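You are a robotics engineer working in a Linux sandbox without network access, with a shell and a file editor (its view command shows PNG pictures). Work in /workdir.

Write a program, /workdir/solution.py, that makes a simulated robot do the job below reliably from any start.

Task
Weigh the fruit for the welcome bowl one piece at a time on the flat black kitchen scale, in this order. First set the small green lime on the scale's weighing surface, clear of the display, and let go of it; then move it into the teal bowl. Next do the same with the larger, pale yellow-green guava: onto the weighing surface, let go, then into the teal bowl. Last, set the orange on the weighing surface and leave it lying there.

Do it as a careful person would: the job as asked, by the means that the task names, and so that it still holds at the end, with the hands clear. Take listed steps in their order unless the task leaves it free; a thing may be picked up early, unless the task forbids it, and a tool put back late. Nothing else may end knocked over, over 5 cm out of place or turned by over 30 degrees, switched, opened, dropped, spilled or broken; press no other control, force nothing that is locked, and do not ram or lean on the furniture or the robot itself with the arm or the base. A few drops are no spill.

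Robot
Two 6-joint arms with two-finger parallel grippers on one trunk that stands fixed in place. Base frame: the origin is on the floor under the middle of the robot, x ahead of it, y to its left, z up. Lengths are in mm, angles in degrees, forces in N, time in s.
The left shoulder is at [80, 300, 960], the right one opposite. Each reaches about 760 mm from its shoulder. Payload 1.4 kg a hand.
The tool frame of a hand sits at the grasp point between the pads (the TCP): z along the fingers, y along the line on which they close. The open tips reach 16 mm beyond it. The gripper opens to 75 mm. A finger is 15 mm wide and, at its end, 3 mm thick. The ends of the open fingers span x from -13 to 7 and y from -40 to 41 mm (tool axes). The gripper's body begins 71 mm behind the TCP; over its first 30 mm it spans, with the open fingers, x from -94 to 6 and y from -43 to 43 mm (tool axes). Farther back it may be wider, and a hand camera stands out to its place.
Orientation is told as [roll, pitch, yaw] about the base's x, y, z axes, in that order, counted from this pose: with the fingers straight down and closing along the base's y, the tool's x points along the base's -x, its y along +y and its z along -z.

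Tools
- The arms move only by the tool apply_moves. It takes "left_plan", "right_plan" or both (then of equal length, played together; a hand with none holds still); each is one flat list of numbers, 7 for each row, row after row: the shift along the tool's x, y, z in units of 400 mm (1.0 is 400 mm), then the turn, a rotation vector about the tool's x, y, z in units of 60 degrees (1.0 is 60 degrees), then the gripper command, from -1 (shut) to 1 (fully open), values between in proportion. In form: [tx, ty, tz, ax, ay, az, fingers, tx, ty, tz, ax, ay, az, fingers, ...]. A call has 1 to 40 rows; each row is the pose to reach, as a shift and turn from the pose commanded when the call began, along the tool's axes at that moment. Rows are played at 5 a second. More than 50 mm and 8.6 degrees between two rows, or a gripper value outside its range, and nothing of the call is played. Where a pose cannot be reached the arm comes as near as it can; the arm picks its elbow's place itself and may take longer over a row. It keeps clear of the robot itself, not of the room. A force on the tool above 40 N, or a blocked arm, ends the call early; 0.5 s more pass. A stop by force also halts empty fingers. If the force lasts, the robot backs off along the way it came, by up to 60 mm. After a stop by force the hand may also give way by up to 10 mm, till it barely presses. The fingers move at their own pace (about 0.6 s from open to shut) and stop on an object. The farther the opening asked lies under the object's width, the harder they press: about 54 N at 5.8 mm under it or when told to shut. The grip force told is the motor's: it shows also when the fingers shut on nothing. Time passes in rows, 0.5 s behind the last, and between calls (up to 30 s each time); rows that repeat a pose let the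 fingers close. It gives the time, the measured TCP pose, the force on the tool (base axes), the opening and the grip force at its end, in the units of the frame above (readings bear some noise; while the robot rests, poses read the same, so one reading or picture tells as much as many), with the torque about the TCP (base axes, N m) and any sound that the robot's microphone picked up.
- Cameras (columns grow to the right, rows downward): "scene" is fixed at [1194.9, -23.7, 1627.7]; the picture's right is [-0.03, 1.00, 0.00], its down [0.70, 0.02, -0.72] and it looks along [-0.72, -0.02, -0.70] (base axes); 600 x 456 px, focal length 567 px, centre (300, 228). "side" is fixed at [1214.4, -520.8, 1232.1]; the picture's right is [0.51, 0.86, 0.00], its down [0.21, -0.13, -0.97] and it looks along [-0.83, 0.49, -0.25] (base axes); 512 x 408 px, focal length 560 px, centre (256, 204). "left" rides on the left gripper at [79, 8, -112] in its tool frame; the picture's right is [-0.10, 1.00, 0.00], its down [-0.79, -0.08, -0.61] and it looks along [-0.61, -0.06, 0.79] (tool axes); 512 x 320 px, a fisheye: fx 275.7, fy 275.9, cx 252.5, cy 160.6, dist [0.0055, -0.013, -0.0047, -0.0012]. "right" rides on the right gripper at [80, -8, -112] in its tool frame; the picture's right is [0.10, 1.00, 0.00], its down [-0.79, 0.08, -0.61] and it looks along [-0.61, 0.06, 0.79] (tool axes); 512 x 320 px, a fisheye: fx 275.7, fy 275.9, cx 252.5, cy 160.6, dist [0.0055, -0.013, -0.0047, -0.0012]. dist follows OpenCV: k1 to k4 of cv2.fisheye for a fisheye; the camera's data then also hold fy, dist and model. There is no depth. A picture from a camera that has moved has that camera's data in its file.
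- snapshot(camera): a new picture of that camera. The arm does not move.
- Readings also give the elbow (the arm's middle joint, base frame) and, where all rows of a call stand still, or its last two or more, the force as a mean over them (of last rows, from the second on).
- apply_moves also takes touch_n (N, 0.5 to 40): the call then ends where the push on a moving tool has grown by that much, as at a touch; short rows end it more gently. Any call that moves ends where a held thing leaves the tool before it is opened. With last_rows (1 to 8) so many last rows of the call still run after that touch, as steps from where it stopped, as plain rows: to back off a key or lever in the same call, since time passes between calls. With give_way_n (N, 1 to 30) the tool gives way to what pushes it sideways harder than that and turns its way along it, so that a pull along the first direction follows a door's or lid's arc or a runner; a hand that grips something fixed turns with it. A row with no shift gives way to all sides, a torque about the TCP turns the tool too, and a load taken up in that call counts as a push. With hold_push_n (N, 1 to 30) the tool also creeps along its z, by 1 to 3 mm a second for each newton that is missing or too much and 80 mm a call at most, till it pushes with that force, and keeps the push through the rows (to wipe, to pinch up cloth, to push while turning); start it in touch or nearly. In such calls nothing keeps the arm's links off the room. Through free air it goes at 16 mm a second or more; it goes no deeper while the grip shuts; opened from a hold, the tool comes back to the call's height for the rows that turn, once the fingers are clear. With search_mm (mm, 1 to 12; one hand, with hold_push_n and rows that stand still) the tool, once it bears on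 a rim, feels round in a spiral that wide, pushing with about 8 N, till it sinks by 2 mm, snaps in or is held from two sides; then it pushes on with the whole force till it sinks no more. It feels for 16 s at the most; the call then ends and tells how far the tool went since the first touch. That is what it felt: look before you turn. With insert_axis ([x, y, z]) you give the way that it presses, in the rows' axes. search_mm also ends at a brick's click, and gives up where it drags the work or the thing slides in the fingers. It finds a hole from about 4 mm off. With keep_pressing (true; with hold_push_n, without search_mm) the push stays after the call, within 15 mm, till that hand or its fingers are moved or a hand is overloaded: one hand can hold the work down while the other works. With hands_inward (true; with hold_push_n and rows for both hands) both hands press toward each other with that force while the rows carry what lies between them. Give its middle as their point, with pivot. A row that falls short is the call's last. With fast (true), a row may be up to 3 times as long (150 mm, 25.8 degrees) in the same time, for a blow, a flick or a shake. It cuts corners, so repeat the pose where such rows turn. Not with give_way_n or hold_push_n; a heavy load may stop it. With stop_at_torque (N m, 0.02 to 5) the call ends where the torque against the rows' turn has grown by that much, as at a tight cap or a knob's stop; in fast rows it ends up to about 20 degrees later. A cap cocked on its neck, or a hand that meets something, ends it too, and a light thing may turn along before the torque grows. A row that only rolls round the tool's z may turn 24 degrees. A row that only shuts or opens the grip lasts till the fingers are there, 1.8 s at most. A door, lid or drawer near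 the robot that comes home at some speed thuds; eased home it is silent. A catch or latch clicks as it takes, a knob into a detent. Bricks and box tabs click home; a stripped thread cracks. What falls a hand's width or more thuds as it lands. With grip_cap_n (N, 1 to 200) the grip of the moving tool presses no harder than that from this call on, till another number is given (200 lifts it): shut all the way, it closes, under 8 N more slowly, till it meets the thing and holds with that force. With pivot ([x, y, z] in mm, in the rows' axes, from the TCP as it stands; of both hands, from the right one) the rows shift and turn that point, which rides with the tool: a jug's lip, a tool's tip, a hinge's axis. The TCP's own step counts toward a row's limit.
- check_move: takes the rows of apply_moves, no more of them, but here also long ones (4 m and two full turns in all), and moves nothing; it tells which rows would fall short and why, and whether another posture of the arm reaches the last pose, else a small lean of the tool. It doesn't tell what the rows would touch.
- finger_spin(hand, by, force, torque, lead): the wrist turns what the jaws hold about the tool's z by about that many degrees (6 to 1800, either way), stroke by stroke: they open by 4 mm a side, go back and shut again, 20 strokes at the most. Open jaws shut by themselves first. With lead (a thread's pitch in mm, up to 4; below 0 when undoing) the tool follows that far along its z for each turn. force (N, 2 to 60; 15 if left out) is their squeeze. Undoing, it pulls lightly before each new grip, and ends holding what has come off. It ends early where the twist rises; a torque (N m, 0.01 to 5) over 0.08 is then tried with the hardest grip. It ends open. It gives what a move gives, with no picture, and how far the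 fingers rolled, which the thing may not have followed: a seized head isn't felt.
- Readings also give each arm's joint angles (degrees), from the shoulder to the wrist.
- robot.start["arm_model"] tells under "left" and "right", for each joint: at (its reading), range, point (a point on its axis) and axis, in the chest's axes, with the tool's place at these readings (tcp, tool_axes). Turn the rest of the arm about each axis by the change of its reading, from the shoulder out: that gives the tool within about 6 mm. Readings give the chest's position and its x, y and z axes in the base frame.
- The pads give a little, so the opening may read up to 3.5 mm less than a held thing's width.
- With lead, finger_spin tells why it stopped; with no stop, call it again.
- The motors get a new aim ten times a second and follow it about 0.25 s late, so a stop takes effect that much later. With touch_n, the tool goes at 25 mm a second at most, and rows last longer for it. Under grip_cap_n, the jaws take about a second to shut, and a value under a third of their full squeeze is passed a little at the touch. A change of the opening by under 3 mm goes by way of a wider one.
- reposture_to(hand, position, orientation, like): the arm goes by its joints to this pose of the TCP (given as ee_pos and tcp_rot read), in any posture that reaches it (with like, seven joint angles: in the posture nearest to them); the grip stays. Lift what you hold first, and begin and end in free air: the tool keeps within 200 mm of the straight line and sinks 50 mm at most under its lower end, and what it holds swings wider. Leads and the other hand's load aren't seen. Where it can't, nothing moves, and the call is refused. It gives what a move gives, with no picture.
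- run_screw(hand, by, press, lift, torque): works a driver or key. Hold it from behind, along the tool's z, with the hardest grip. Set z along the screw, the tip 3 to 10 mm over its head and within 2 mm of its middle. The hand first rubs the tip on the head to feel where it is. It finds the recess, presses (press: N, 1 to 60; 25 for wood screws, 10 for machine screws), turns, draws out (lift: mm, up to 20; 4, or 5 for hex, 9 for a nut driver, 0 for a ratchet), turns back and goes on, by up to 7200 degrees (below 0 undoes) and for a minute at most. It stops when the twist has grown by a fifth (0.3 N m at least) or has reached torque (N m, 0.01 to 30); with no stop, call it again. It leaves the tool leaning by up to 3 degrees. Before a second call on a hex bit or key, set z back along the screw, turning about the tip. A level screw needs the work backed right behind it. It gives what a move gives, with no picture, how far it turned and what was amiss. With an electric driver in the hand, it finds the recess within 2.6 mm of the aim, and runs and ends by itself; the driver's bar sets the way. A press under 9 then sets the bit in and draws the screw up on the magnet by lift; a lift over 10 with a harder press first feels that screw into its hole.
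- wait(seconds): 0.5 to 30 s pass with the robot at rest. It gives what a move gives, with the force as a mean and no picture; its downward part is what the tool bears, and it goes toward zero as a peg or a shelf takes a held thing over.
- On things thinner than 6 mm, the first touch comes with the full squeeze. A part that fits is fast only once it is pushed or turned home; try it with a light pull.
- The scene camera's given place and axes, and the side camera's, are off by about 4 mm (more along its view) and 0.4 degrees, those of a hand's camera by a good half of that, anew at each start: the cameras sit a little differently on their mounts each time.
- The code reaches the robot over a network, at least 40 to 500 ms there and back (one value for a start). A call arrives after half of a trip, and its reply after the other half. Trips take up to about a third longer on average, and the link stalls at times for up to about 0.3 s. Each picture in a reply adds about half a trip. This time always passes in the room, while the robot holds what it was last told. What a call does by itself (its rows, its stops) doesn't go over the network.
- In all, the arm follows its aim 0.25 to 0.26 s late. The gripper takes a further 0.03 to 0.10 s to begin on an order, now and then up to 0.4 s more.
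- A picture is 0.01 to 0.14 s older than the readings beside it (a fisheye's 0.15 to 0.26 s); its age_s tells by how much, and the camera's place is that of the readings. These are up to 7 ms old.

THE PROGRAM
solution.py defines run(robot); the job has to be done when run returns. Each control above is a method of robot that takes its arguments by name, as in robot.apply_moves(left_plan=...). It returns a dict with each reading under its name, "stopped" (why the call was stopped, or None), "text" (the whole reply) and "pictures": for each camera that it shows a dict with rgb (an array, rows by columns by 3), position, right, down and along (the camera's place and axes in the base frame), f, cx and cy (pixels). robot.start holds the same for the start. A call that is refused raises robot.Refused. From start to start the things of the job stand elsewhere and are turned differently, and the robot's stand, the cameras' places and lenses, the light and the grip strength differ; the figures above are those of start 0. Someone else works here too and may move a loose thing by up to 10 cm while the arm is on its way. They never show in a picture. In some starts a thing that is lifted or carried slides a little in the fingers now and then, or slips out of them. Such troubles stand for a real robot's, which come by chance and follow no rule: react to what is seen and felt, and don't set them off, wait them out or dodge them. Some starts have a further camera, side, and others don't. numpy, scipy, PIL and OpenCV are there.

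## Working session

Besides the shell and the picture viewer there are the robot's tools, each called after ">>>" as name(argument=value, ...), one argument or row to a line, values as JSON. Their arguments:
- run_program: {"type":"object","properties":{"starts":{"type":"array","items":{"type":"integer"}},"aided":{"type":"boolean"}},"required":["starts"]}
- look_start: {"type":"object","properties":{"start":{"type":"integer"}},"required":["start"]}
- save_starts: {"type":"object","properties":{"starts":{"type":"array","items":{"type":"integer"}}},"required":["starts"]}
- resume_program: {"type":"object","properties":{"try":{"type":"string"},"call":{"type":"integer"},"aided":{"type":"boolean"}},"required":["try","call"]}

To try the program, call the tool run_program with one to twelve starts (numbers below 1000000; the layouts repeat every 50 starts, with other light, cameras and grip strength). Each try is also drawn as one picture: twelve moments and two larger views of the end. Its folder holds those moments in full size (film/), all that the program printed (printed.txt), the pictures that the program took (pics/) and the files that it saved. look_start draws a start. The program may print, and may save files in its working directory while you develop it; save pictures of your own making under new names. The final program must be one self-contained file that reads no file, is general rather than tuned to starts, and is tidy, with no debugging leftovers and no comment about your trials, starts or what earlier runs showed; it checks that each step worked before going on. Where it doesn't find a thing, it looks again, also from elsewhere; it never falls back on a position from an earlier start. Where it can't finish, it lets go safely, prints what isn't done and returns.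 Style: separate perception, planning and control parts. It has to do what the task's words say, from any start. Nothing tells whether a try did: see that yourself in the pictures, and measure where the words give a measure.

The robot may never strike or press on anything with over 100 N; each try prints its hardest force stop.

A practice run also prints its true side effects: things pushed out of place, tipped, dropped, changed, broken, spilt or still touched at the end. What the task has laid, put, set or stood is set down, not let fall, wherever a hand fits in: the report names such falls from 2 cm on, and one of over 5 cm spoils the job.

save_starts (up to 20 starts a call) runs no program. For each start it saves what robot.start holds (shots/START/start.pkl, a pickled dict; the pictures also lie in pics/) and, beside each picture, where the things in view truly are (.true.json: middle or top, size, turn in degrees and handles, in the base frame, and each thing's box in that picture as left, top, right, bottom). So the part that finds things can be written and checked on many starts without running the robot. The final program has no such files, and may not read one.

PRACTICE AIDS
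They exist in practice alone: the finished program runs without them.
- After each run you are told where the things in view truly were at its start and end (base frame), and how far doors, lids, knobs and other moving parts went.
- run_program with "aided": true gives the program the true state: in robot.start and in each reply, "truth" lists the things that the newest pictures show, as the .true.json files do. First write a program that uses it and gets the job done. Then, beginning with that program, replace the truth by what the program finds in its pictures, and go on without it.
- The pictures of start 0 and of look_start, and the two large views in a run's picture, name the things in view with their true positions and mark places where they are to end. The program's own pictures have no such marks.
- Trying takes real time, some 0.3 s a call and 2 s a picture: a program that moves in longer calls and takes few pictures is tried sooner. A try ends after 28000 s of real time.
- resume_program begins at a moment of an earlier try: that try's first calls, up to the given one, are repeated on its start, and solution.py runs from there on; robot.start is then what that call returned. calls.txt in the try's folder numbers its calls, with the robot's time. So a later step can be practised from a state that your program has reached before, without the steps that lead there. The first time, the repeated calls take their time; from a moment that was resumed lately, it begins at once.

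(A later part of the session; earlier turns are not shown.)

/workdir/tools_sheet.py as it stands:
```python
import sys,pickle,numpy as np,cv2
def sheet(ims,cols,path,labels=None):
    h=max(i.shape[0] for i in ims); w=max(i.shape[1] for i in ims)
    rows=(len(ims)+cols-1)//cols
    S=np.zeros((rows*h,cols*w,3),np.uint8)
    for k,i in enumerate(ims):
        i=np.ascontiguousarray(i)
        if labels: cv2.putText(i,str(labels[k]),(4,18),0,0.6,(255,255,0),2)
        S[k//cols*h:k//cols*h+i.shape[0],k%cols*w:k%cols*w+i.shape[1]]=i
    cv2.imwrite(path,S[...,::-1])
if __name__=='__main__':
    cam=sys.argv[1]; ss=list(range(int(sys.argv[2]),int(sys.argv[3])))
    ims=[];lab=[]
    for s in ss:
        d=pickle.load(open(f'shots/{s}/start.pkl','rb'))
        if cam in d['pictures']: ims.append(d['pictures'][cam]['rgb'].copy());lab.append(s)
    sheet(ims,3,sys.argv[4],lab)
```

>>> run_program(
  starts=[48,23048,46,31096,40014,41015,42005,43028,44038,45045,46027,47057],
  aided=true,
)

```text
start 48: the program ran to its end; ended at 230 s after 125 calls; force stops 0; side effects: none; picture: runs/035_start48/film.png
truly, at the start (base frame, mm): lime middle [556.0, 202.0, 893.0], turned 14.0 degrees; kitchen scale pan top [500.0, -63.0, 893.0], turned 180.0 degrees; welcome fruit bowl middle [745.0, -7.0, 906.0], turned -106.0 degrees; guava middle [673.0, -215.0, 904.0], turned -147.0 degrees; orange middle [523.0, -291.0, 909.0], turned 143.0 degrees; kitchen scale tare button middle [445.0, 41.0, 894.0], slid to -0.0 (shut 0.0, open 2.0); kitchen scale middle [500.0, -45.0, 884.0], turned 180.0 degrees; body lotion bottle middle [620.0, 180.0, 930.0], turned 75.0 degrees; gift basket middle [700.0, 375.0, 897.0], turned 94.0 degrees; rose wine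 bottle middle [648.0, -522.0, 1036.0], turned 122.0 degrees; coffee bag middle [620.0, 585.0, 937.0], turned 75.0 degrees
truly, at the end (base frame, mm): lime middle [773.0, -2.0, 900.0], turned -138.0 degrees; kitchen scale pan top [500.0, -63.0, 893.0], turned -180.0 degrees; welcome fruit bowl middle [745.0, -8.0, 906.0], turned -107.0 degrees; guava middle [714.0, -8.0, 910.0], turned -93.0 degrees; orange middle [503.0, -60.0, 927.0], turned 164.0 degrees; kitchen scale tare button middle [445.0, 41.0, 894.0], slid to -0.0 (shut 0.0, open 2.0); kitchen scale middle [500.0, -45.0, 884.0], turned -180.0 degrees; body lotion bottle middle [620.0, 180.0, 930.0], turned 75.0 degrees; rose wine bottle middle [648.0, -522.0, 1036.0], turned 122.0 degrees; gift basket middle [700.0, 375.0, 897.0], turned 94.0 degrees; coffee bag middle [620.0, 585.0, 937.0], turned 75.0 degrees
truly, parts that move: kitchen scale tare button slides from 0 (shut) to 2 (open) mm: -0 at the start, -0 to -0 on the way, -0 at the end; bowl drawer slides from 0 (shut) to 425 (open) mm: 0 at the start, 0 to 0 on the way, 0 at the end; gadget top drawer slides from 0 (shut) to 425 (open) mm: 0 at the start, 0 to 0 on the way, 0 at the end; bottle drawer slides from 0 (shut) to 425 (open) mm: 0 at the start, 0 to 0 on the way, 0 at the end
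release lime R73 z933 bowl tilt 0
release guava R63 z932 bowl tilt 0
Done: the lime and the guava are weighed and in the bowl, and the orange lies on the scale.
robot time 229 s, real 689 s, cpu 50 s, calls 125

start 23048: the program ran to its end; ended at 238 s after 123 calls; force stops 0; side effects: lime was let fall 3 cm into its place; picture: runs/035_start23048/film.png
truly, at the start (base frame, mm): lime middle [556.0, 202.0, 893.0], turned 14.0 degrees; kitchen scale pan top [500.0, -63.0, 893.0], turned 180.0 degrees; welcome fruit bowl middle [745.0, -7.0, 906.0], turned -106.0 degrees; guava middle [673.0, -215.0, 904.0], turned -147.0 degrees; orange middle [523.0, -291.0, 909.0], turned 143.0 degrees; kitchen scale tare button middle [445.0, 41.0, 894.0], slid to -0.0 (shut 0.0, open 2.0); kitchen scale middle [500.0, -45.0, 884.0], turned 180.0 degrees; body lotion bottle middle [620.0, 180.0, 930.0], turned 75.0 degrees; gift basket middle [700.0, 375.0, 897.0], turned 94.0 degrees; rose wine bottle middle [648.0, -522.0, 1036.0], turned 122.0 degrees; coffee bag middle [620.0, 585.0, 937.0], turned 75.0 degrees
truly, at the end (base frame, mm): lime middle [731.0, 16.0, 899.0], turned 40.0 degrees; kitchen scale pan top [500.0, -63.0, 893.0], turned -180.0 degrees; welcome fruit bowl middle [744.0, -7.0, 906.0], turned -107.0 degrees; guava middle [726.0, -36.0, 910.0], turned -143.0 degrees; orange middle [505.0, -59.0, 927.0], turned 167.0 degrees; kitchen scale tare button middle [445.0, 41.0, 894.0], slid to -0.0 (shut 0.0, open 2.0); kitchen scale middle [500.0, -45.0, 884.0], turned -180.0 degrees; body lotion bottle middle [620.0, 180.0, 930.0], turned 75.0 degrees; rose wine bottle middle [648.0, -522.0, 1036.0], turned 122.0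 degrees; gift basket middle [700.0, 375.0, 897.0], turned 94.0 degrees; coffee bag middle [620.0, 585.0, 937.0], turned 75.0 degrees
truly, parts that move: kitchen scale tare button slides from 0 (shut) to 2 (open) mm: -0 at the start, -0 to -0 on the way, -0 at the end; bowl drawer slides from 0 (shut) to 425 (open) mm: 0 at the start, 0 to 0 on the way, 0 at the end; gadget top drawer slides from 0 (shut) to 425 (open) mm: 0 at the start, 0 to 0 on the way, 0 at the end; bottle drawer slides from 0 (shut) to 425 (open) mm: 0 at the start, 0 to 0 on the way, 0 at the end
release lime R71 z935 bowl tilt 0
release guava R65 z938 bowl tilt 0
Done: the lime and the guava are weighed and in the bowl, and the orange lies on the scale.
robot time 237 s, real 696 s, cpu 47 s, calls 123

start 46: the program ran to its end; ended at 442 s after 200 calls; force stops 0; side effects: lime was let fall 3 cm into its place; picture: runs/035_start46/film.png
truly, at the start (base frame, mm): lime middle [540.0, 169.0, 893.0], turned 8.0 degrees; kitchen scale pan top [521.0, -38.0, 893.0], turned 180.0 degrees; welcome fruit bowl middle [721.0, -20.0, 906.0], turned -10.0 degrees; guava middle [828.0, -216.0, 904.0], turned -161.0 degrees; orange middle [506.0, -290.0, 909.0], turned 89.0 degrees; kitchen scale tare button middle [466.0, 66.0, 894.0], slid to -0.0 (shut 0.0, open 2.0); body lotion bottle middle [620.0, 180.0, 930.0], turned 75.0 degrees; kitchen scale middle [521.0, -20.0, 884.0], turned 180.0 degrees; rose wine bottle middle [648.0, -522.0, 1036.0], turned 122.0 degrees; gift basket middle [721.0, 400.0, 897.0], turned 94.0 degrees
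truly, at the end (base frame, mm): lime middle [763.0, -32.0, 902.0], turned -120.0 degrees; kitchen scale pan top [521.0, -38.0, 893.0], turned -180.0 degrees; welcome fruit bowl middle [720.0, -21.0, 906.0], turned -10.0 degrees; guava middle [709.0, -17.0, 909.0], turned -47.0 degrees; orange middle [525.0, -40.0, 927.0], turned 115.0 degrees; kitchen scale tare button middle [466.0, 66.0, 894.0], slid to -0.0 (shut 0.0, open 2.0); body lotion bottle middle [620.0, 180.0, 930.0], turned 75.0 degrees; kitchen scale middle [521.0, -20.0, 884.0], turned -180.0 degrees; rose wine bottle middle [648.0, -522.0, 1036.0], turned 122.0 degrees; gift basket middle [721.0, 400.0, 897.0], turned 94.0 degrees
truly, parts that move: kitchen scale tare button slides from 0 (shut) to 2 (open) mm: -0 at the start, -0 to -0 on the way, -0 at the end; gadget top drawer slides from 0 (shut) to 425 (open) mm: 0 at the start, 0 to 0 on the way, 0 at the end; bowl drawer slides from 0 (shut) to 425 (open) mm: 0 at the start, 0 to 0 on the way, 0 at the end; bottle drawer slides from 0 (shut) to 425 (open) mm: 0 at the start, 0 to 0 on the way, 0 at the end
release lime R69 z930 bowl tilt 0
aside at 128 s
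roll at 173 s [ 834.4 -219.   904.2] 0.0
roll at 210 s [ 824.3 -221.2  903.7] 0.0
roll at 239 s [ 802.5 -227.8  903.7] 0.0
roll at 264 s [ 783.8 -230.1  903.7] 0.0
release guava R64 z932 bowl tilt 0
Done: the lime and the guava are weighed and in the bowl, and the orange lies on the scale.
robot time 439 s, real 1145 s, cpu 71 s, calls 200

start 31096: the program ran to its end; ended at 377 s after 199 calls; force stops 0; side effects: lime was let fall 2 cm into its place; picture: runs/035_start31096/film.png
truly, at the start (base frame, mm): lime middle [540.0, 169.0, 893.0], turned 8.0 degrees; kitchen scale pan top [521.0, -38.0, 893.0], turned 180.0 degrees; welcome fruit bowl middle [721.0, -20.0, 906.0], turned -10.0 degrees; guava middle [828.0, -216.0, 904.0], turned -161.0 degrees; orange middle [506.0, -290.0, 909.0], turned 89.0 degrees; kitchen scale tare button middle [466.0, 66.0, 894.0], slid to -0.0 (shut 0.0, open 2.0); body lotion bottle middle [620.0, 180.0, 930.0], turned 75.0 degrees; kitchen scale middle [521.0, -20.0, 884.0], turned 180.0 degrees; rose wine bottle middle [648.0, -522.0, 1036.0], turned 122.0 degrees; gift basket middle [721.0, 400.0, 897.0], turned 94.0 degrees
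truly, at the end (base frame, mm): lime middle [693.0, 12.0, 902.0], turned -84.0 degrees; kitchen scale pan top [521.0, -38.0, 893.0], turned -180.0 degrees; welcome fruit bowl middle [720.0, -20.0, 906.0], turned -10.0 degrees; guava middle [738.0, -58.0, 908.0], turned 140.0 degrees; orange middle [524.0, -37.0, 927.0], turned 114.0 degrees; kitchen scale tare button middle [466.0, 66.0, 894.0], slid to -0.0 (shut 0.0, open 2.0); body lotion bottle middle [620.0, 180.0, 930.0], turned 75.0 degrees; kitchen scale middle [521.0, -20.0, 884.0], turned -180.0 degrees; rose wine bottle middle [648.0, -522.0, 1036.0], turned 122.0 degrees; gift basket middle [721.0, 400.0, 897.0], turned 94.0 degrees
truly, parts that move: kitchen scale tare button slides from 0 (shut) to 2 (open) mm: -0 at the start, -0 to -0 on the way, -0 at the end; gadget top drawer slides from 0 (shut) to 425 (open) mm: 0 at the start, 0 to 0 on the way, 0 at the end; bowl drawer slides from 0 (shut) to 425 (open) mm: 0 at the start, 0 to 0 on the way, 0 at the end; bottle drawer slides from 0 (shut) to 425 (open) mm: 0 at the start, 0 to 0 on the way, 0 at the end
release lime R71 z935 bowl tilt 0
aside at 112 s
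roll at 152 s [ 833.4 -220.4  904.1] 0.0
roll at 182 s [ 822.2 -221.9  903.7] 0.0
roll at 207 s [ 800.3 -228.8  903.7] 0.0
roll at 231 s [ 781.  -230.4  903.7] 0.0
release guava R62 z929 bowl tilt 0
Done: the lime and the guava are weighed and in the bowl, and the orange lies on the scale.
robot time 375 s, real 1043 s, cpu 73 s, calls 199

start 40014: the program ran to its end; ended at 233 s after 125 calls; force stops 0; side effects: none; picture: runs/035_start40014/film.png
truly, at the start (base frame, mm): lime middle [526.0, 174.0, 893.0], turned -73.0 degrees; kitchen scale pan top [500.0, -17.0, 893.0], turned 180.0 degrees; welcome fruit bowl middle [747.0, 46.0, 906.0], turned 86.0 degrees; guava middle [653.0, -278.0, 904.0], turned -22.0 degrees; orange middle [480.0, -229.0, 909.0], turned 93.0 degrees; kitchen scale tare button middle [445.0, 87.0, 894.0], slid to -0.0 (shut 0.0, open 2.0); body lotion bottle middle [620.0, 230.0, 930.0], turned 75.0 degrees; kitchen scale middle [500.0, 1.0, 884.0], turned 180.0 degrees; rose wine bottle middle [648.0, -472.0, 1036.0], turned 122.0 degrees; gift basket middle [700.0, 421.0, 897.0], turned 94.0 degrees
truly, at the end (base frame, mm): lime middle [730.0, 11.0, 899.0], turned -41.0 degrees; kitchen scale pan top [500.0, -17.0, 893.0], turned -180.0 degrees; welcome fruit bowl middle [747.0, 46.0, 906.0], turned 86.0 degrees; guava middle [736.0, 58.0, 910.0], turned 53.0 degrees; orange middle [503.0, -15.0, 927.0], turned 117.0 degrees; kitchen scale tare button middle [445.0, 87.0, 894.0], slid to -0.0 (shut 0.0, open 2.0); body lotion bottle middle [620.0, 230.0, 930.0], turned 75.0 degrees; kitchen scale middle [500.0, 1.0, 884.0], turned -180.0 degrees; rose wine bottle middle [648.0, -472.0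, 1036.0], turned 122.0 degrees; gift basket middle [700.0, 421.0, 897.0], turned 94.0 degrees
truly, parts that move: kitchen scale tare button slides from 0 (shut) to 2 (open) mm: -0 at the start, -0 to -0 on the way, -0 at the end; gadget top drawer slides from 0 (shut) to 425 (open) mm: 0 at the start, 0 to 0 on the way, 0 at the end; bowl drawer slides from 0 (shut) to 425 (open) mm: 0 at the start, 0 to 0 on the way, 0 at the end; bottle drawer slides from 0 (shut) to 425 (open) mm: 0 at the start, 0 to 0 on the way, 0 at the end
release lime R71 z931 bowl tilt 0
release guava R66 z937 bowl tilt 0
Done: the lime and the guava are weighed and in the bowl, and the orange lies on the scale.
robot time 232 s, real 682 s, cpu 48 s, calls 125

start 41015: the program ran to its end; ended at 269 s after 128 calls; force stops 0; side effects: lime was let fall 2 cm into its place; picture: runs/035_start41015/film.png
truly, at the start (base frame, mm): lime middle [505.0, 267.0, 893.0], turned 39.0 degrees; kitchen scale pan top [500.0, -56.0, 893.0], turned 180.0 degrees; welcome fruit bowl middle [747.0, -80.0, 906.0], turned 158.0 degrees; guava middle [670.0, -259.0, 904.0], turned -170.0 degrees; orange middle [554.0, -276.0, 909.0], turned -115.0 degrees; kitchen scale tare button middle [445.0, 48.0, 894.0], slid to -0.0 (shut 0.0, open 2.0); kitchen scale middle [500.0, -38.0, 884.0], turned 180.0 degrees; body lotion bottle middle [620.0, 130.0, 930.0], turned 75.0 degrees; gift basket middle [700.0, 382.0, 897.0], turned 94.0 degrees; coffee bag middle [620.0, 592.0, 937.0], turned 75.0 degrees; bowl drawer middle [665.0, 412.0, 640.0], slid to 0.0 (shut 0.0, open 425.0)
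truly, at the end (base frame, mm): lime middle [778.0, -55.0, 900.0], turned -19.0 degrees; kitchen scale pan top [500.0, -56.0, 893.0], turned -180.0 degrees; welcome fruit bowl middle [746.0, -82.0, 906.0], turned 156.0 degrees; guava middle [717.0, -72.0, 908.0], turned 138.0 degrees; orange middle [501.0, -54.0, 927.0], turned -84.0 degrees; kitchen scale tare button middle [445.0, 48.0, 894.0], slid to -0.0 (shut 0.0, open 2.0); kitchen scale middle [500.0, -38.0, 884.0], turned -180.0 degrees; body lotion bottle middle [620.0, 130.0, 930.0], turned 75.0 degrees; gift basket middle [700.0, 382.0, 897.0], turned 94.0 degrees; coffee bag middle [620.0, 592.0, 937.0], turned 75.0 degrees; rose wine bottle middle [648.0, -572.0, 1036.0], turned 122.0 degrees
truly, parts that move: kitchen scale tare button slides from 0 (shut) to 2 (open) mm: -0 at the start, -0 to -0 on the way, -0 at the end; bowl drawer slides from 0 (shut) to 425 (open) mm: 0 at the start, 0 to 0 on the way, 0 at the end; gadget top drawer slides from 0 (shut) to 425 (open) mm: 0 at the start, 0 to 0 on the way, 0 at the end; bottle drawer slides from 0 (shut) to 425 (open) mm: 0 at the start, 0 to 0 on the way, 0 at the end
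release lime R71 z938 bowl tilt 0
release guava R64 z933 bowl tilt 0
Done: the lime and the guava are weighed and in the bowl, and the orange lies on the scale.
robot time 267 s, real 696 s, cpu 46 s, calls 128

start 42005: the program ran to its end; ended at 255 s after 124 calls; force stops 0; side effects: lime was let fall 3 cm into its place; picture: runs/035_start42005/film.png
truly, at the start (base frame, mm): lime middle [431.0, 179.0, 893.0], turned -177.0 degrees; kitchen scale pan top [531.0, -88.0, 893.0], turned 180.0 degrees; welcome fruit bowl middle [749.0, -18.0, 906.0], turned 89.0 degrees; guava middle [706.0, -360.0, 904.0], turned 65.0 degrees; orange middle [514.0, -269.0, 909.0], turned 156.0 degrees; kitchen scale middle [531.0, -70.0, 884.0], turned 180.0 degrees; kitchen scale tare button middle [476.0, 16.0, 894.0], slid to -0.0 (shut 0.0, open 2.0); body lotion bottle middle [620.0, 130.0, 930.0], turned 75.0 degrees; gift basket middle [731.0, 350.0, 897.0], turned 94.0 degrees; coffee bag middle [651.0, 560.0, 937.0], turned 75.0 degrees; bowl drawer middle [665.0, 412.0, 640.0], slid to 0.0 (shut 0.0, open 425.0)
truly, at the end (base frame, mm): lime middle [770.0, 14.0, 900.0], turned 131.0 degrees; kitchen scale pan top [531.0, -88.0, 893.0], turned -180.0 degrees; welcome fruit bowl middle [748.0, -19.0, 906.0], turned 89.0 degrees; guava middle [745.0, -60.0, 908.0], turned 123.0 degrees; orange middle [534.0, -87.0, 927.0], turned 180.0 degrees; kitchen scale middle [531.0, -70.0, 884.0], turned -180.0 degrees; kitchen scale tare button middle [476.0, 16.0, 894.0], slid to -0.0 (shut 0.0, open 2.0); body lotion bottle middle [620.0, 130.0, 930.0], turned 75.0 degrees; coffee bag middle [651.0, 560.0, 937.0], turned 75.0 degrees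; rose wine bottle middle [648.0, -572.0, 1036.0], turned 122.0 degrees; gift basket middle [731.0, 350.0, 897.0], turned 94.0 degrees
truly, parts that move: kitchen scale tare button slides from 0 (shut) to 2 (open) mm: -0 at the start, -0 to -0 on the way, -0 at the end; bowl drawer slides from 0 (shut) to 425 (open) mm: 0 at the start, 0 to 0 on the way, 0 at the end; gadget top drawer slides from 0 (shut) to 425 (open) mm: 0 at the start, 0 to 0 on the way, 0 at the end; bottle drawer slides from 0 (shut) to 425 (open) mm: 0 at the start, 0 to 0 on the way, 0 at the end
release lime R68 z934 bowl tilt 0
release guava R66 z938 bowl tilt 0
Done: the lime and the guava are weighed and in the bowl, and the orange lies on the scale.
robot time 253 s, real 686 s, cpu 50 s, calls 124

start 43028: the program ran to its end; ended at 267 s after 126 calls; force stops 0; side effects: none; picture: runs/035_start43028/film.png
truly, at the start (base frame, mm): lime middle [525.0, 154.0, 893.0], turned -6.0 degrees; kitchen scale pan top [500.0, -35.0, 893.0], turned 180.0 degrees; welcome fruit bowl middle [747.0, -21.0, 906.0], turned -53.0 degrees; guava middle [687.0, -255.0, 904.0], turned -124.0 degrees; orange middle [482.0, -271.0, 909.0], turned 18.0 degrees; kitchen scale tare button middle [445.0, 69.0, 894.0], slid to -0.0 (shut 0.0, open 2.0); body lotion bottle middle [620.0, 230.0, 930.0], turned 75.0 degrees; kitchen scale middle [500.0, -17.0, 884.0], turned 180.0 degrees; rose wine bottle middle [648.0, -472.0, 1036.0], turned 122.0 degrees; gift basket middle [700.0, 403.0, 897.0], turned 94.0 degrees; coffee bag middle [620.0, 613.0, 937.0], turned 75.0 degrees
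truly, at the end (base frame, mm): lime middle [778.0, -11.0, 900.0], turned -96.0 degrees; kitchen scale pan top [500.0, -35.0, 893.0], turned -180.0 degrees; welcome fruit bowl middle [746.0, -22.0, 906.0], turned -55.0 degrees; guava middle [731.0, -26.0, 910.0], turned -114.0 degrees; orange middle [504.0, -33.0, 927.0], turned 42.0 degrees; kitchen scale tare button middle [445.0, 69.0, 894.0], slid to -0.0 (shut 0.0, open 2.0); body lotion bottle middle [620.0, 230.0, 930.0], turned 75.0 degrees; kitchen scale middle [500.0, -17.0, 884.0], turned -180.0 degrees; rose wine bottle middle [648.0, -472.0, 1036.0], turned 122.0 degrees; gift basket middle [700.0, 403.0, 897.0], turned 94.0 degrees; coffee bag middle [620.0, 613.0, 937.0], turned 75.0 degrees
truly, parts that move: kitchen scale tare button slides from 0 (shut) to 2 (open) mm: -0 at the start, -0 to -0 on the way, -0 at the end; gadget top drawer slides from 0 (shut) to 425 (open) mm: 0 at the start, 0 to 0 on the way, 0 at the end; bottle drawer slides from 0 (shut) to 425 (open) mm: 0 at the start, 0 to 0 on the way, 0 at the end
release lime R74 z934 bowl tilt 0
release guava R63 z931 bowl tilt 0
Done: the lime and the guava are weighed and in the bowl, and the orange lies on the scale.
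robot time 266 s, real 792 s, cpu 54 s, calls 126

start 44038: the program ran to its end; ended at 34 s after 17 calls; force stops 0; side effects: none; picture: runs/035_start44038/film.png
truly, at the start (base frame, mm): lime middle [516.0, 310.0, 893.0], turned 83.0 degrees; kitchen scale pan top [500.0, 2.0, 893.0], turned 180.0 degrees; welcome fruit bowl middle [712.0, 27.0, 906.0], turned -177.0 degrees; guava middle [614.0, -182.0, 904.0], turned 21.0 degrees; orange middle [495.0, -149.0, 909.0], turned -96.0 degrees; kitchen scale tare button middle [445.0, 106.0, 894.0], slid to -0.0 (shut 0.0, open 2.0); body lotion bottle middle [620.0, 180.0, 930.0], turned 75.0 degrees; kitchen scale middle [500.0, 20.0, 884.0], turned 180.0 degrees; gift basket middle [700.0, 440.0, 897.0], turned 94.0 degrees; rose wine bottle middle [648.0, -522.0, 1036.0], turned 122.0 degrees
truly, at the end (base frame, mm): lime middle [516.0, 310.0, 893.0], turned 83.0 degrees; kitchen scale pan top [500.0, 2.0, 893.0], turned 180.0 degrees; welcome fruit bowl middle [712.0, 27.0, 906.0], turned -177.0 degrees; guava middle [614.0, -182.0, 904.0], turned 21.0 degrees; orange middle [495.0, -149.0, 909.0], turned -96.0 degrees; kitchen scale tare button middle [445.0, 106.0, 894.0], slid to -0.0 (shut 0.0, open 2.0); body lotion bottle middle [620.0, 180.0, 930.0], turned 75.0 degrees; kitchen scale middle [500.0, 20.0, 884.0], turned 180.0 degrees; rose wine bottle middle [648.0, -522.0, 1036.0], turned 122.0 degrees; gift basket middle [700.0, 440.0, 897.0], turned 94.0 degrees
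truly, parts that move: kitchen scale tare button slides from 0 (shut) to 2 (open) mm: -0 at the start, -0 to -0 on the way, -0 at the end
Stopped: no arm can take the lime to the scale.
Not done: lime to the scale, lime to the bowl, guava to the scale, guava to the bowl, orange to the scale
robot time 34 s, real 112 s, cpu 8 s, calls 17

start 45045: the program ran to its end; ended at 239 s after 125 calls; force stops 0; side effects: none; picture: runs/035_start45045/film.png
truly, at the start (base frame, mm): lime middle [511.0, 359.0, 893.0], turned -169.0 degrees; kitchen scale pan top [500.0, 40.0, 893.0], turned 180.0 degrees; welcome fruit bowl middle [736.0, 56.0, 906.0], turned 95.0 degrees; guava middle [622.0, -103.0, 904.0], turned 169.0 degrees; orange middle [448.0, -208.0, 909.0], turned -164.0 degrees; coffee bag middle [620.0, 688.0, 937.0], turned 75.0 degrees; gift basket middle [700.0, 478.0, 897.0], turned 94.0 degrees; rose wine bottle middle [648.0, -472.0, 1036.0], turned 122.0 degrees; kitchen scale middle [500.0, 58.0, 884.0], turned 180.0 degrees; kitchen scale tare button middle [445.0, 144.0, 894.0], slid to -0.0 (shut 0.0, open 2.0); bowl drawer middle [665.0, 512.0, 640.0], slid to 0.0 (shut 0.0, open 425.0); body lotion bottle middle [620.0, 230.0, 930.0], turned 75.0 degrees
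truly, at the end (base frame, mm): lime middle [743.0, 14.0, 901.0], turned -93.0 degrees; kitchen scale pan top [500.0, 40.0, 893.0], turned -180.0 degrees; welcome fruit bowl middle [735.0, 57.0, 906.0], turned 97.0 degrees; guava middle [756.0, 89.0, 909.0], turned 52.0 degrees; orange middle [501.0, 44.0, 927.0], turned -144.0 degrees; kitchen scale tare button middle [445.0, 144.0, 894.0], slid to -0.0 (shut 0.0, open 2.0); kitchen scale middle [500.0, 58.0, 884.0], turned -180.0 degrees; body lotion bottle middle [620.0, 230.0, 930.0], turned 75.0 degrees; rose wine bottle middle [648.0, -472.0, 1036.0], turned 122.0 degrees; gift basket middle [700.0, 478.0, 897.0], turned 94.0 degrees
truly, parts that move: kitchen scale tare button slides from 0 (shut) to 2 (open) mm: -0 at the start, -0 to -0 on the way, -0 at the end; bowl drawer slides from 0 (shut) to 425 (open) mm: 0 at the start, 0 to 0 on the way, 0 at the end; gadget top drawer slides from 0 (shut) to 425 (open) mm: 0 at the start, 0 to 0 on the way, 0 at the end
release lime R70 z932 bowl tilt 0
release guava R64 z932 bowl tilt 0
Done: the lime and the guava are weighed and in the bowl, and the orange lies on the scale.
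robot time 238 s, real 733 s, cpu 54 s, calls 125

start 46027: the program ran to its end; ended at 404 s after 185 calls; force stops 0; side effects: none; picture: runs/035_start46027/film.png
truly, at the start (base frame, mm): lime middle [555.0, 116.0, 893.0], turned 2.0 degrees; kitchen scale pan top [500.0, -140.0, 893.0], turned 180.0 degrees; welcome fruit bowl middle [717.0, -140.0, 906.0], turned -173.0 degrees; guava middle [808.0, -313.0, 904.0], turned -104.0 degrees; orange middle [653.0, -365.0, 909.0], turned -31.0 degrees; kitchen scale middle [500.0, -122.0, 884.0], turned 180.0 degrees; kitchen scale tare button middle [445.0, -36.0, 894.0], slid to -0.0 (shut 0.0, open 2.0); body lotion bottle middle [620.0, 130.0, 930.0], turned 75.0 degrees; coffee bag middle [620.0, 508.0, 937.0], turned 75.0 degrees; gift basket middle [700.0, 298.0, 897.0], turned 94.0 degrees; bowl drawer middle [665.0, 412.0, 640.0], slid to 0.0 (shut 0.0, open 425.0)
truly, at the end (base frame, mm): lime middle [730.0, -142.0, 901.0], turned -93.0 degrees; kitchen scale pan top [500.0, -140.0, 893.0], turned -180.0 degrees; welcome fruit bowl middle [716.0, -140.0, 906.0], turned -174.0 degrees; guava middle [679.0, -149.0, 909.0], turned -78.0 degrees; orange middle [503.0, -139.0, 927.0], turned -2.0 degrees; kitchen scale middle [500.0, -122.0, 884.0], turned -180.0 degrees; kitchen scale tare button middle [445.0, -36.0, 894.0], slid to -0.0 (shut 0.0, open 2.0); body lotion bottle middle [620.0, 130.0, 930.0], turned 75.0 degrees; coffee bag middle [620.0, 508.0, 937.0], turned 75.0 degrees; gift basket middle [700.0, 298.0, 897.0], turned 94.0 degrees; rose wine bottle middle [648.0, -572.0, 1036.0], turned 122.0 degrees
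truly, parts that move: kitchen scale tare button slides from 0 (shut) to 2 (open) mm: -0 at the start, -0 to -0 on the way, -0 at the end; bowl drawer slides from 0 (shut) to 425 (open) mm: 0 at the start, 0 to 0 on the way, 0 at the end; gadget top drawer slides from 0 (shut) to 425 (open) mm: 0 at the start, 0 to 0 on the way, 0 at the end; bottle drawer slides from 0 (shut) to 425 (open) mm: 0 at the start, 0 to 0 on the way, 0 at the end
release lime R25 z903 bowl tilt 0
aside at 121 s
roll at 171 s [ 810.2 -316.5  903.8] 0.0
roll at 205 s [ 799.5 -315.3  903.7] 0.0
roll at 234 s [ 776.4 -308.9  903.7] 0.0
release guava R51 z917 bowl tilt 0
Done: the lime and the guava are weighed and in the bowl, and the orange lies on the scale.
robot time 402 s, real 1021 s, cpu 79 s, calls 185

start 47057: the program ran to its end; ended at 320 s after 185 calls; force stops 0; side effects: none; picture: runs/035_start47057/film.png
truly, at the start (base frame, mm): lime middle [478.0, 280.0, 893.0], turned -86.0 degrees; kitchen scale pan top [542.0, 12.0, 893.0], turned 180.0 degrees; welcome fruit bowl middle [742.0, 30.0, 906.0], turned -10.0 degrees; guava middle [828.0, -212.0, 904.0], turned -31.0 degrees; orange middle [444.0, -169.0, 909.0], turned 64.0 degrees; kitchen scale tare button middle [487.0, 116.0, 894.0], slid to -0.0 (shut 0.0, open 2.0); body lotion bottle middle [620.0, 230.0, 930.0], turned 75.0 degrees; kitchen scale middle [542.0, 30.0, 884.0], turned 180.0 degrees; rose wine bottle middle [648.0, -472.0, 1036.0], turned 122.0 degrees
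truly, at the end (base frame, mm): lime middle [741.0, -1.0, 900.0], turned -128.0 degrees; kitchen scale pan top [542.0, 12.0, 893.0], turned -180.0 degrees; welcome fruit bowl middle [741.0, 30.0, 906.0], turned -9.0 degrees; guava middle [717.0, 48.0, 910.0], turned -122.0 degrees; orange middle [546.0, 12.0, 927.0], turned 79.0 degrees; kitchen scale tare button middle [487.0, 116.0, 894.0], slid to -0.0 (shut 0.0, open 2.0); body lotion bottle middle [620.0, 230.0, 930.0], turned 75.0 degrees; kitchen scale middle [542.0, 30.0, 884.0], turned -180.0 degrees; rose wine bottle middle [648.0, -472.0, 1036.0], turned 122.0 degrees
truly, parts that move: kitchen scale tare button slides from 0 (shut) to 2 (open) mm: -0 at the start, -0 to -0 on the way, -0 at the end; bowl drawer slides from 0 (shut) to 425 (open) mm: 0 at the start, 0 to 0 on the way, 0 at the end; gadget top drawer slides from 0 (shut) to 425 (open) mm: 0 at the start, 0 to 0 on the way, 0 at the end
release lime R70 z928 bowl tilt 0
roll at 97 s [ 829.7 -216.6  904. ] 0.0
roll at 125 s [ 815.7 -218.   903.8] 0.0
roll at 144 s [ 793.3 -216.6  903.7] 0.0
roll at 164 s [ 774.7 -216.4  903.7] 0.0
release guava R61 z930 bowl tilt 0
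Done: the lime and the guava are weighed and in the bowl, and the orange lies on the scale.
robot time 320 s, real 932 s, cpu 67 s, calls 185
```

```bash
cd /workdir && sed 's/  */ /g' runs/035_start44038/log.txt | cut -c1-175; cat vs.py; ls runs/035_start44038
```

```text
 0.0 #0 look scene scale*[497,16] bowl*[708,25] lime*[511,304] guava*[612,-182] orange*[494,-149]
 0.0 #0 look side scale*[503,22] bowl*[715,29] lime*[519,312] guava*[617,-179] orange*[498,-146]
 4.9 #2 moved 111 miss [ 1.6 -0.1 -2.5] lag [-0.1 0.3 0.5 -0.1 -0.2 0.3] w74.7 
 8.0 #4 moved 111 miss [ 0.7 -0. -2.1] lag [ 0.1 0.4 0.5 -0.3 -0.3 0. ] w74.7 
 10.8 #5 moved 191 miss [-0.7 -0.4 3.4] lag [-0.2 -0.2 -0.2 0.3 -0.2 0.1] w74.7 
 10.8 #6 look right scale*[3,-1] bowl*[2,-1] lime*[2,-1,1] guava*[3,0,0] orange*[3,0,1]
 14.7 #7 moved 118 miss [-1.1 -0.6 0.9] lag [-0.3 -0.5 0.4 0.5 0. 0.1] w74.7 
 14.7 #8 look right scale*[3,0] bowl*[2,0] bottle*[-105,167] lime*[2,-1,1] guava*[3,0,0] orange[3,0,1]
 19.5 #9 moved 312 miss [3.1 1.1 0.2] lag [-0. 0.4 -0.3 -0.2 -0.1 0. ] w74.7 
 22.3 #10 moved 191 miss [-1.4 0.4 4. ] lag [ 0.3 -0.4 0.2 -0. 0. 0.1] w74.7 
 22.3 #11 look left scale*[1,-1] bowl*[1,-1] bottle[-107,166] lime*[0,-1,0] guava[2,-1,0] orange*[2,-1,1]
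 26.1 #12 moved 126 miss [-3.5 -0.6 -1.8] lag [ 0.1 -0.5 0.2 0.4 0. -0.3] w74.7 
 26.1 #13 look left scale*[1,0] bowl*[0,0] bottle[-108,167] lime[0,0,0] guava*[2,0,0] orange*[1,0,1]
 26.1 ==== TRANSFER lime scale
 26.1 find lime scale bowl
 26.1 #14 look scene scale*[1,0] bowl*[0,0] bottle[-108,167] lime[-1,1,0] guava*[1,0,0] orange[1,0,0]
 26.1 #15 look side scale*[1,0] bowl*[0,0] bottle[-108,167] lime*[0,1,0] guava*[1,0,0] orange*[1,0,1]
 26.1 == pick lime scale
 26.1 == recover
 34.3 #17 moved 313 miss [1.6 0.5 0.2] lag [-0.3 0.2 -0. -0.5 -0.2 -0.1] w74.7 
 34.3 {'reposture_to': (3, 11), 'apply_moves': (8, 48), 'snapshotright': (2, 21), 'snapshotleft': (2, 16), 'snapshotscene': (1, 3), 'snapshotside': (1, 3)}
import sys,cv2,glob
from tools_sheet import sheet
ims=[]
for a in sys.argv[1:]:
    if not a.isdigit() or '_' in a: d=glob.glob(f'runs/{a}')[0];continue
    ims.append(cv2.imread(f'{d}/v{int(a):03d}.jpg')[...,::-1])
sheet(ims,3 if len(ims)>4 else 2,'view/a.png')
calls.txt
film
film.png
log.txt
pics
printed.txt
solution.py
trace.pkl
v000.jpg
v006.jpg
v008.jpg
v011.jpg
v013.jpg
v014.jpg
v015.jpg
```

```bash
cd /workdir && python3 vs.py 035_start44038 6 8 11 13 14 15
```

```text
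(no output)
```

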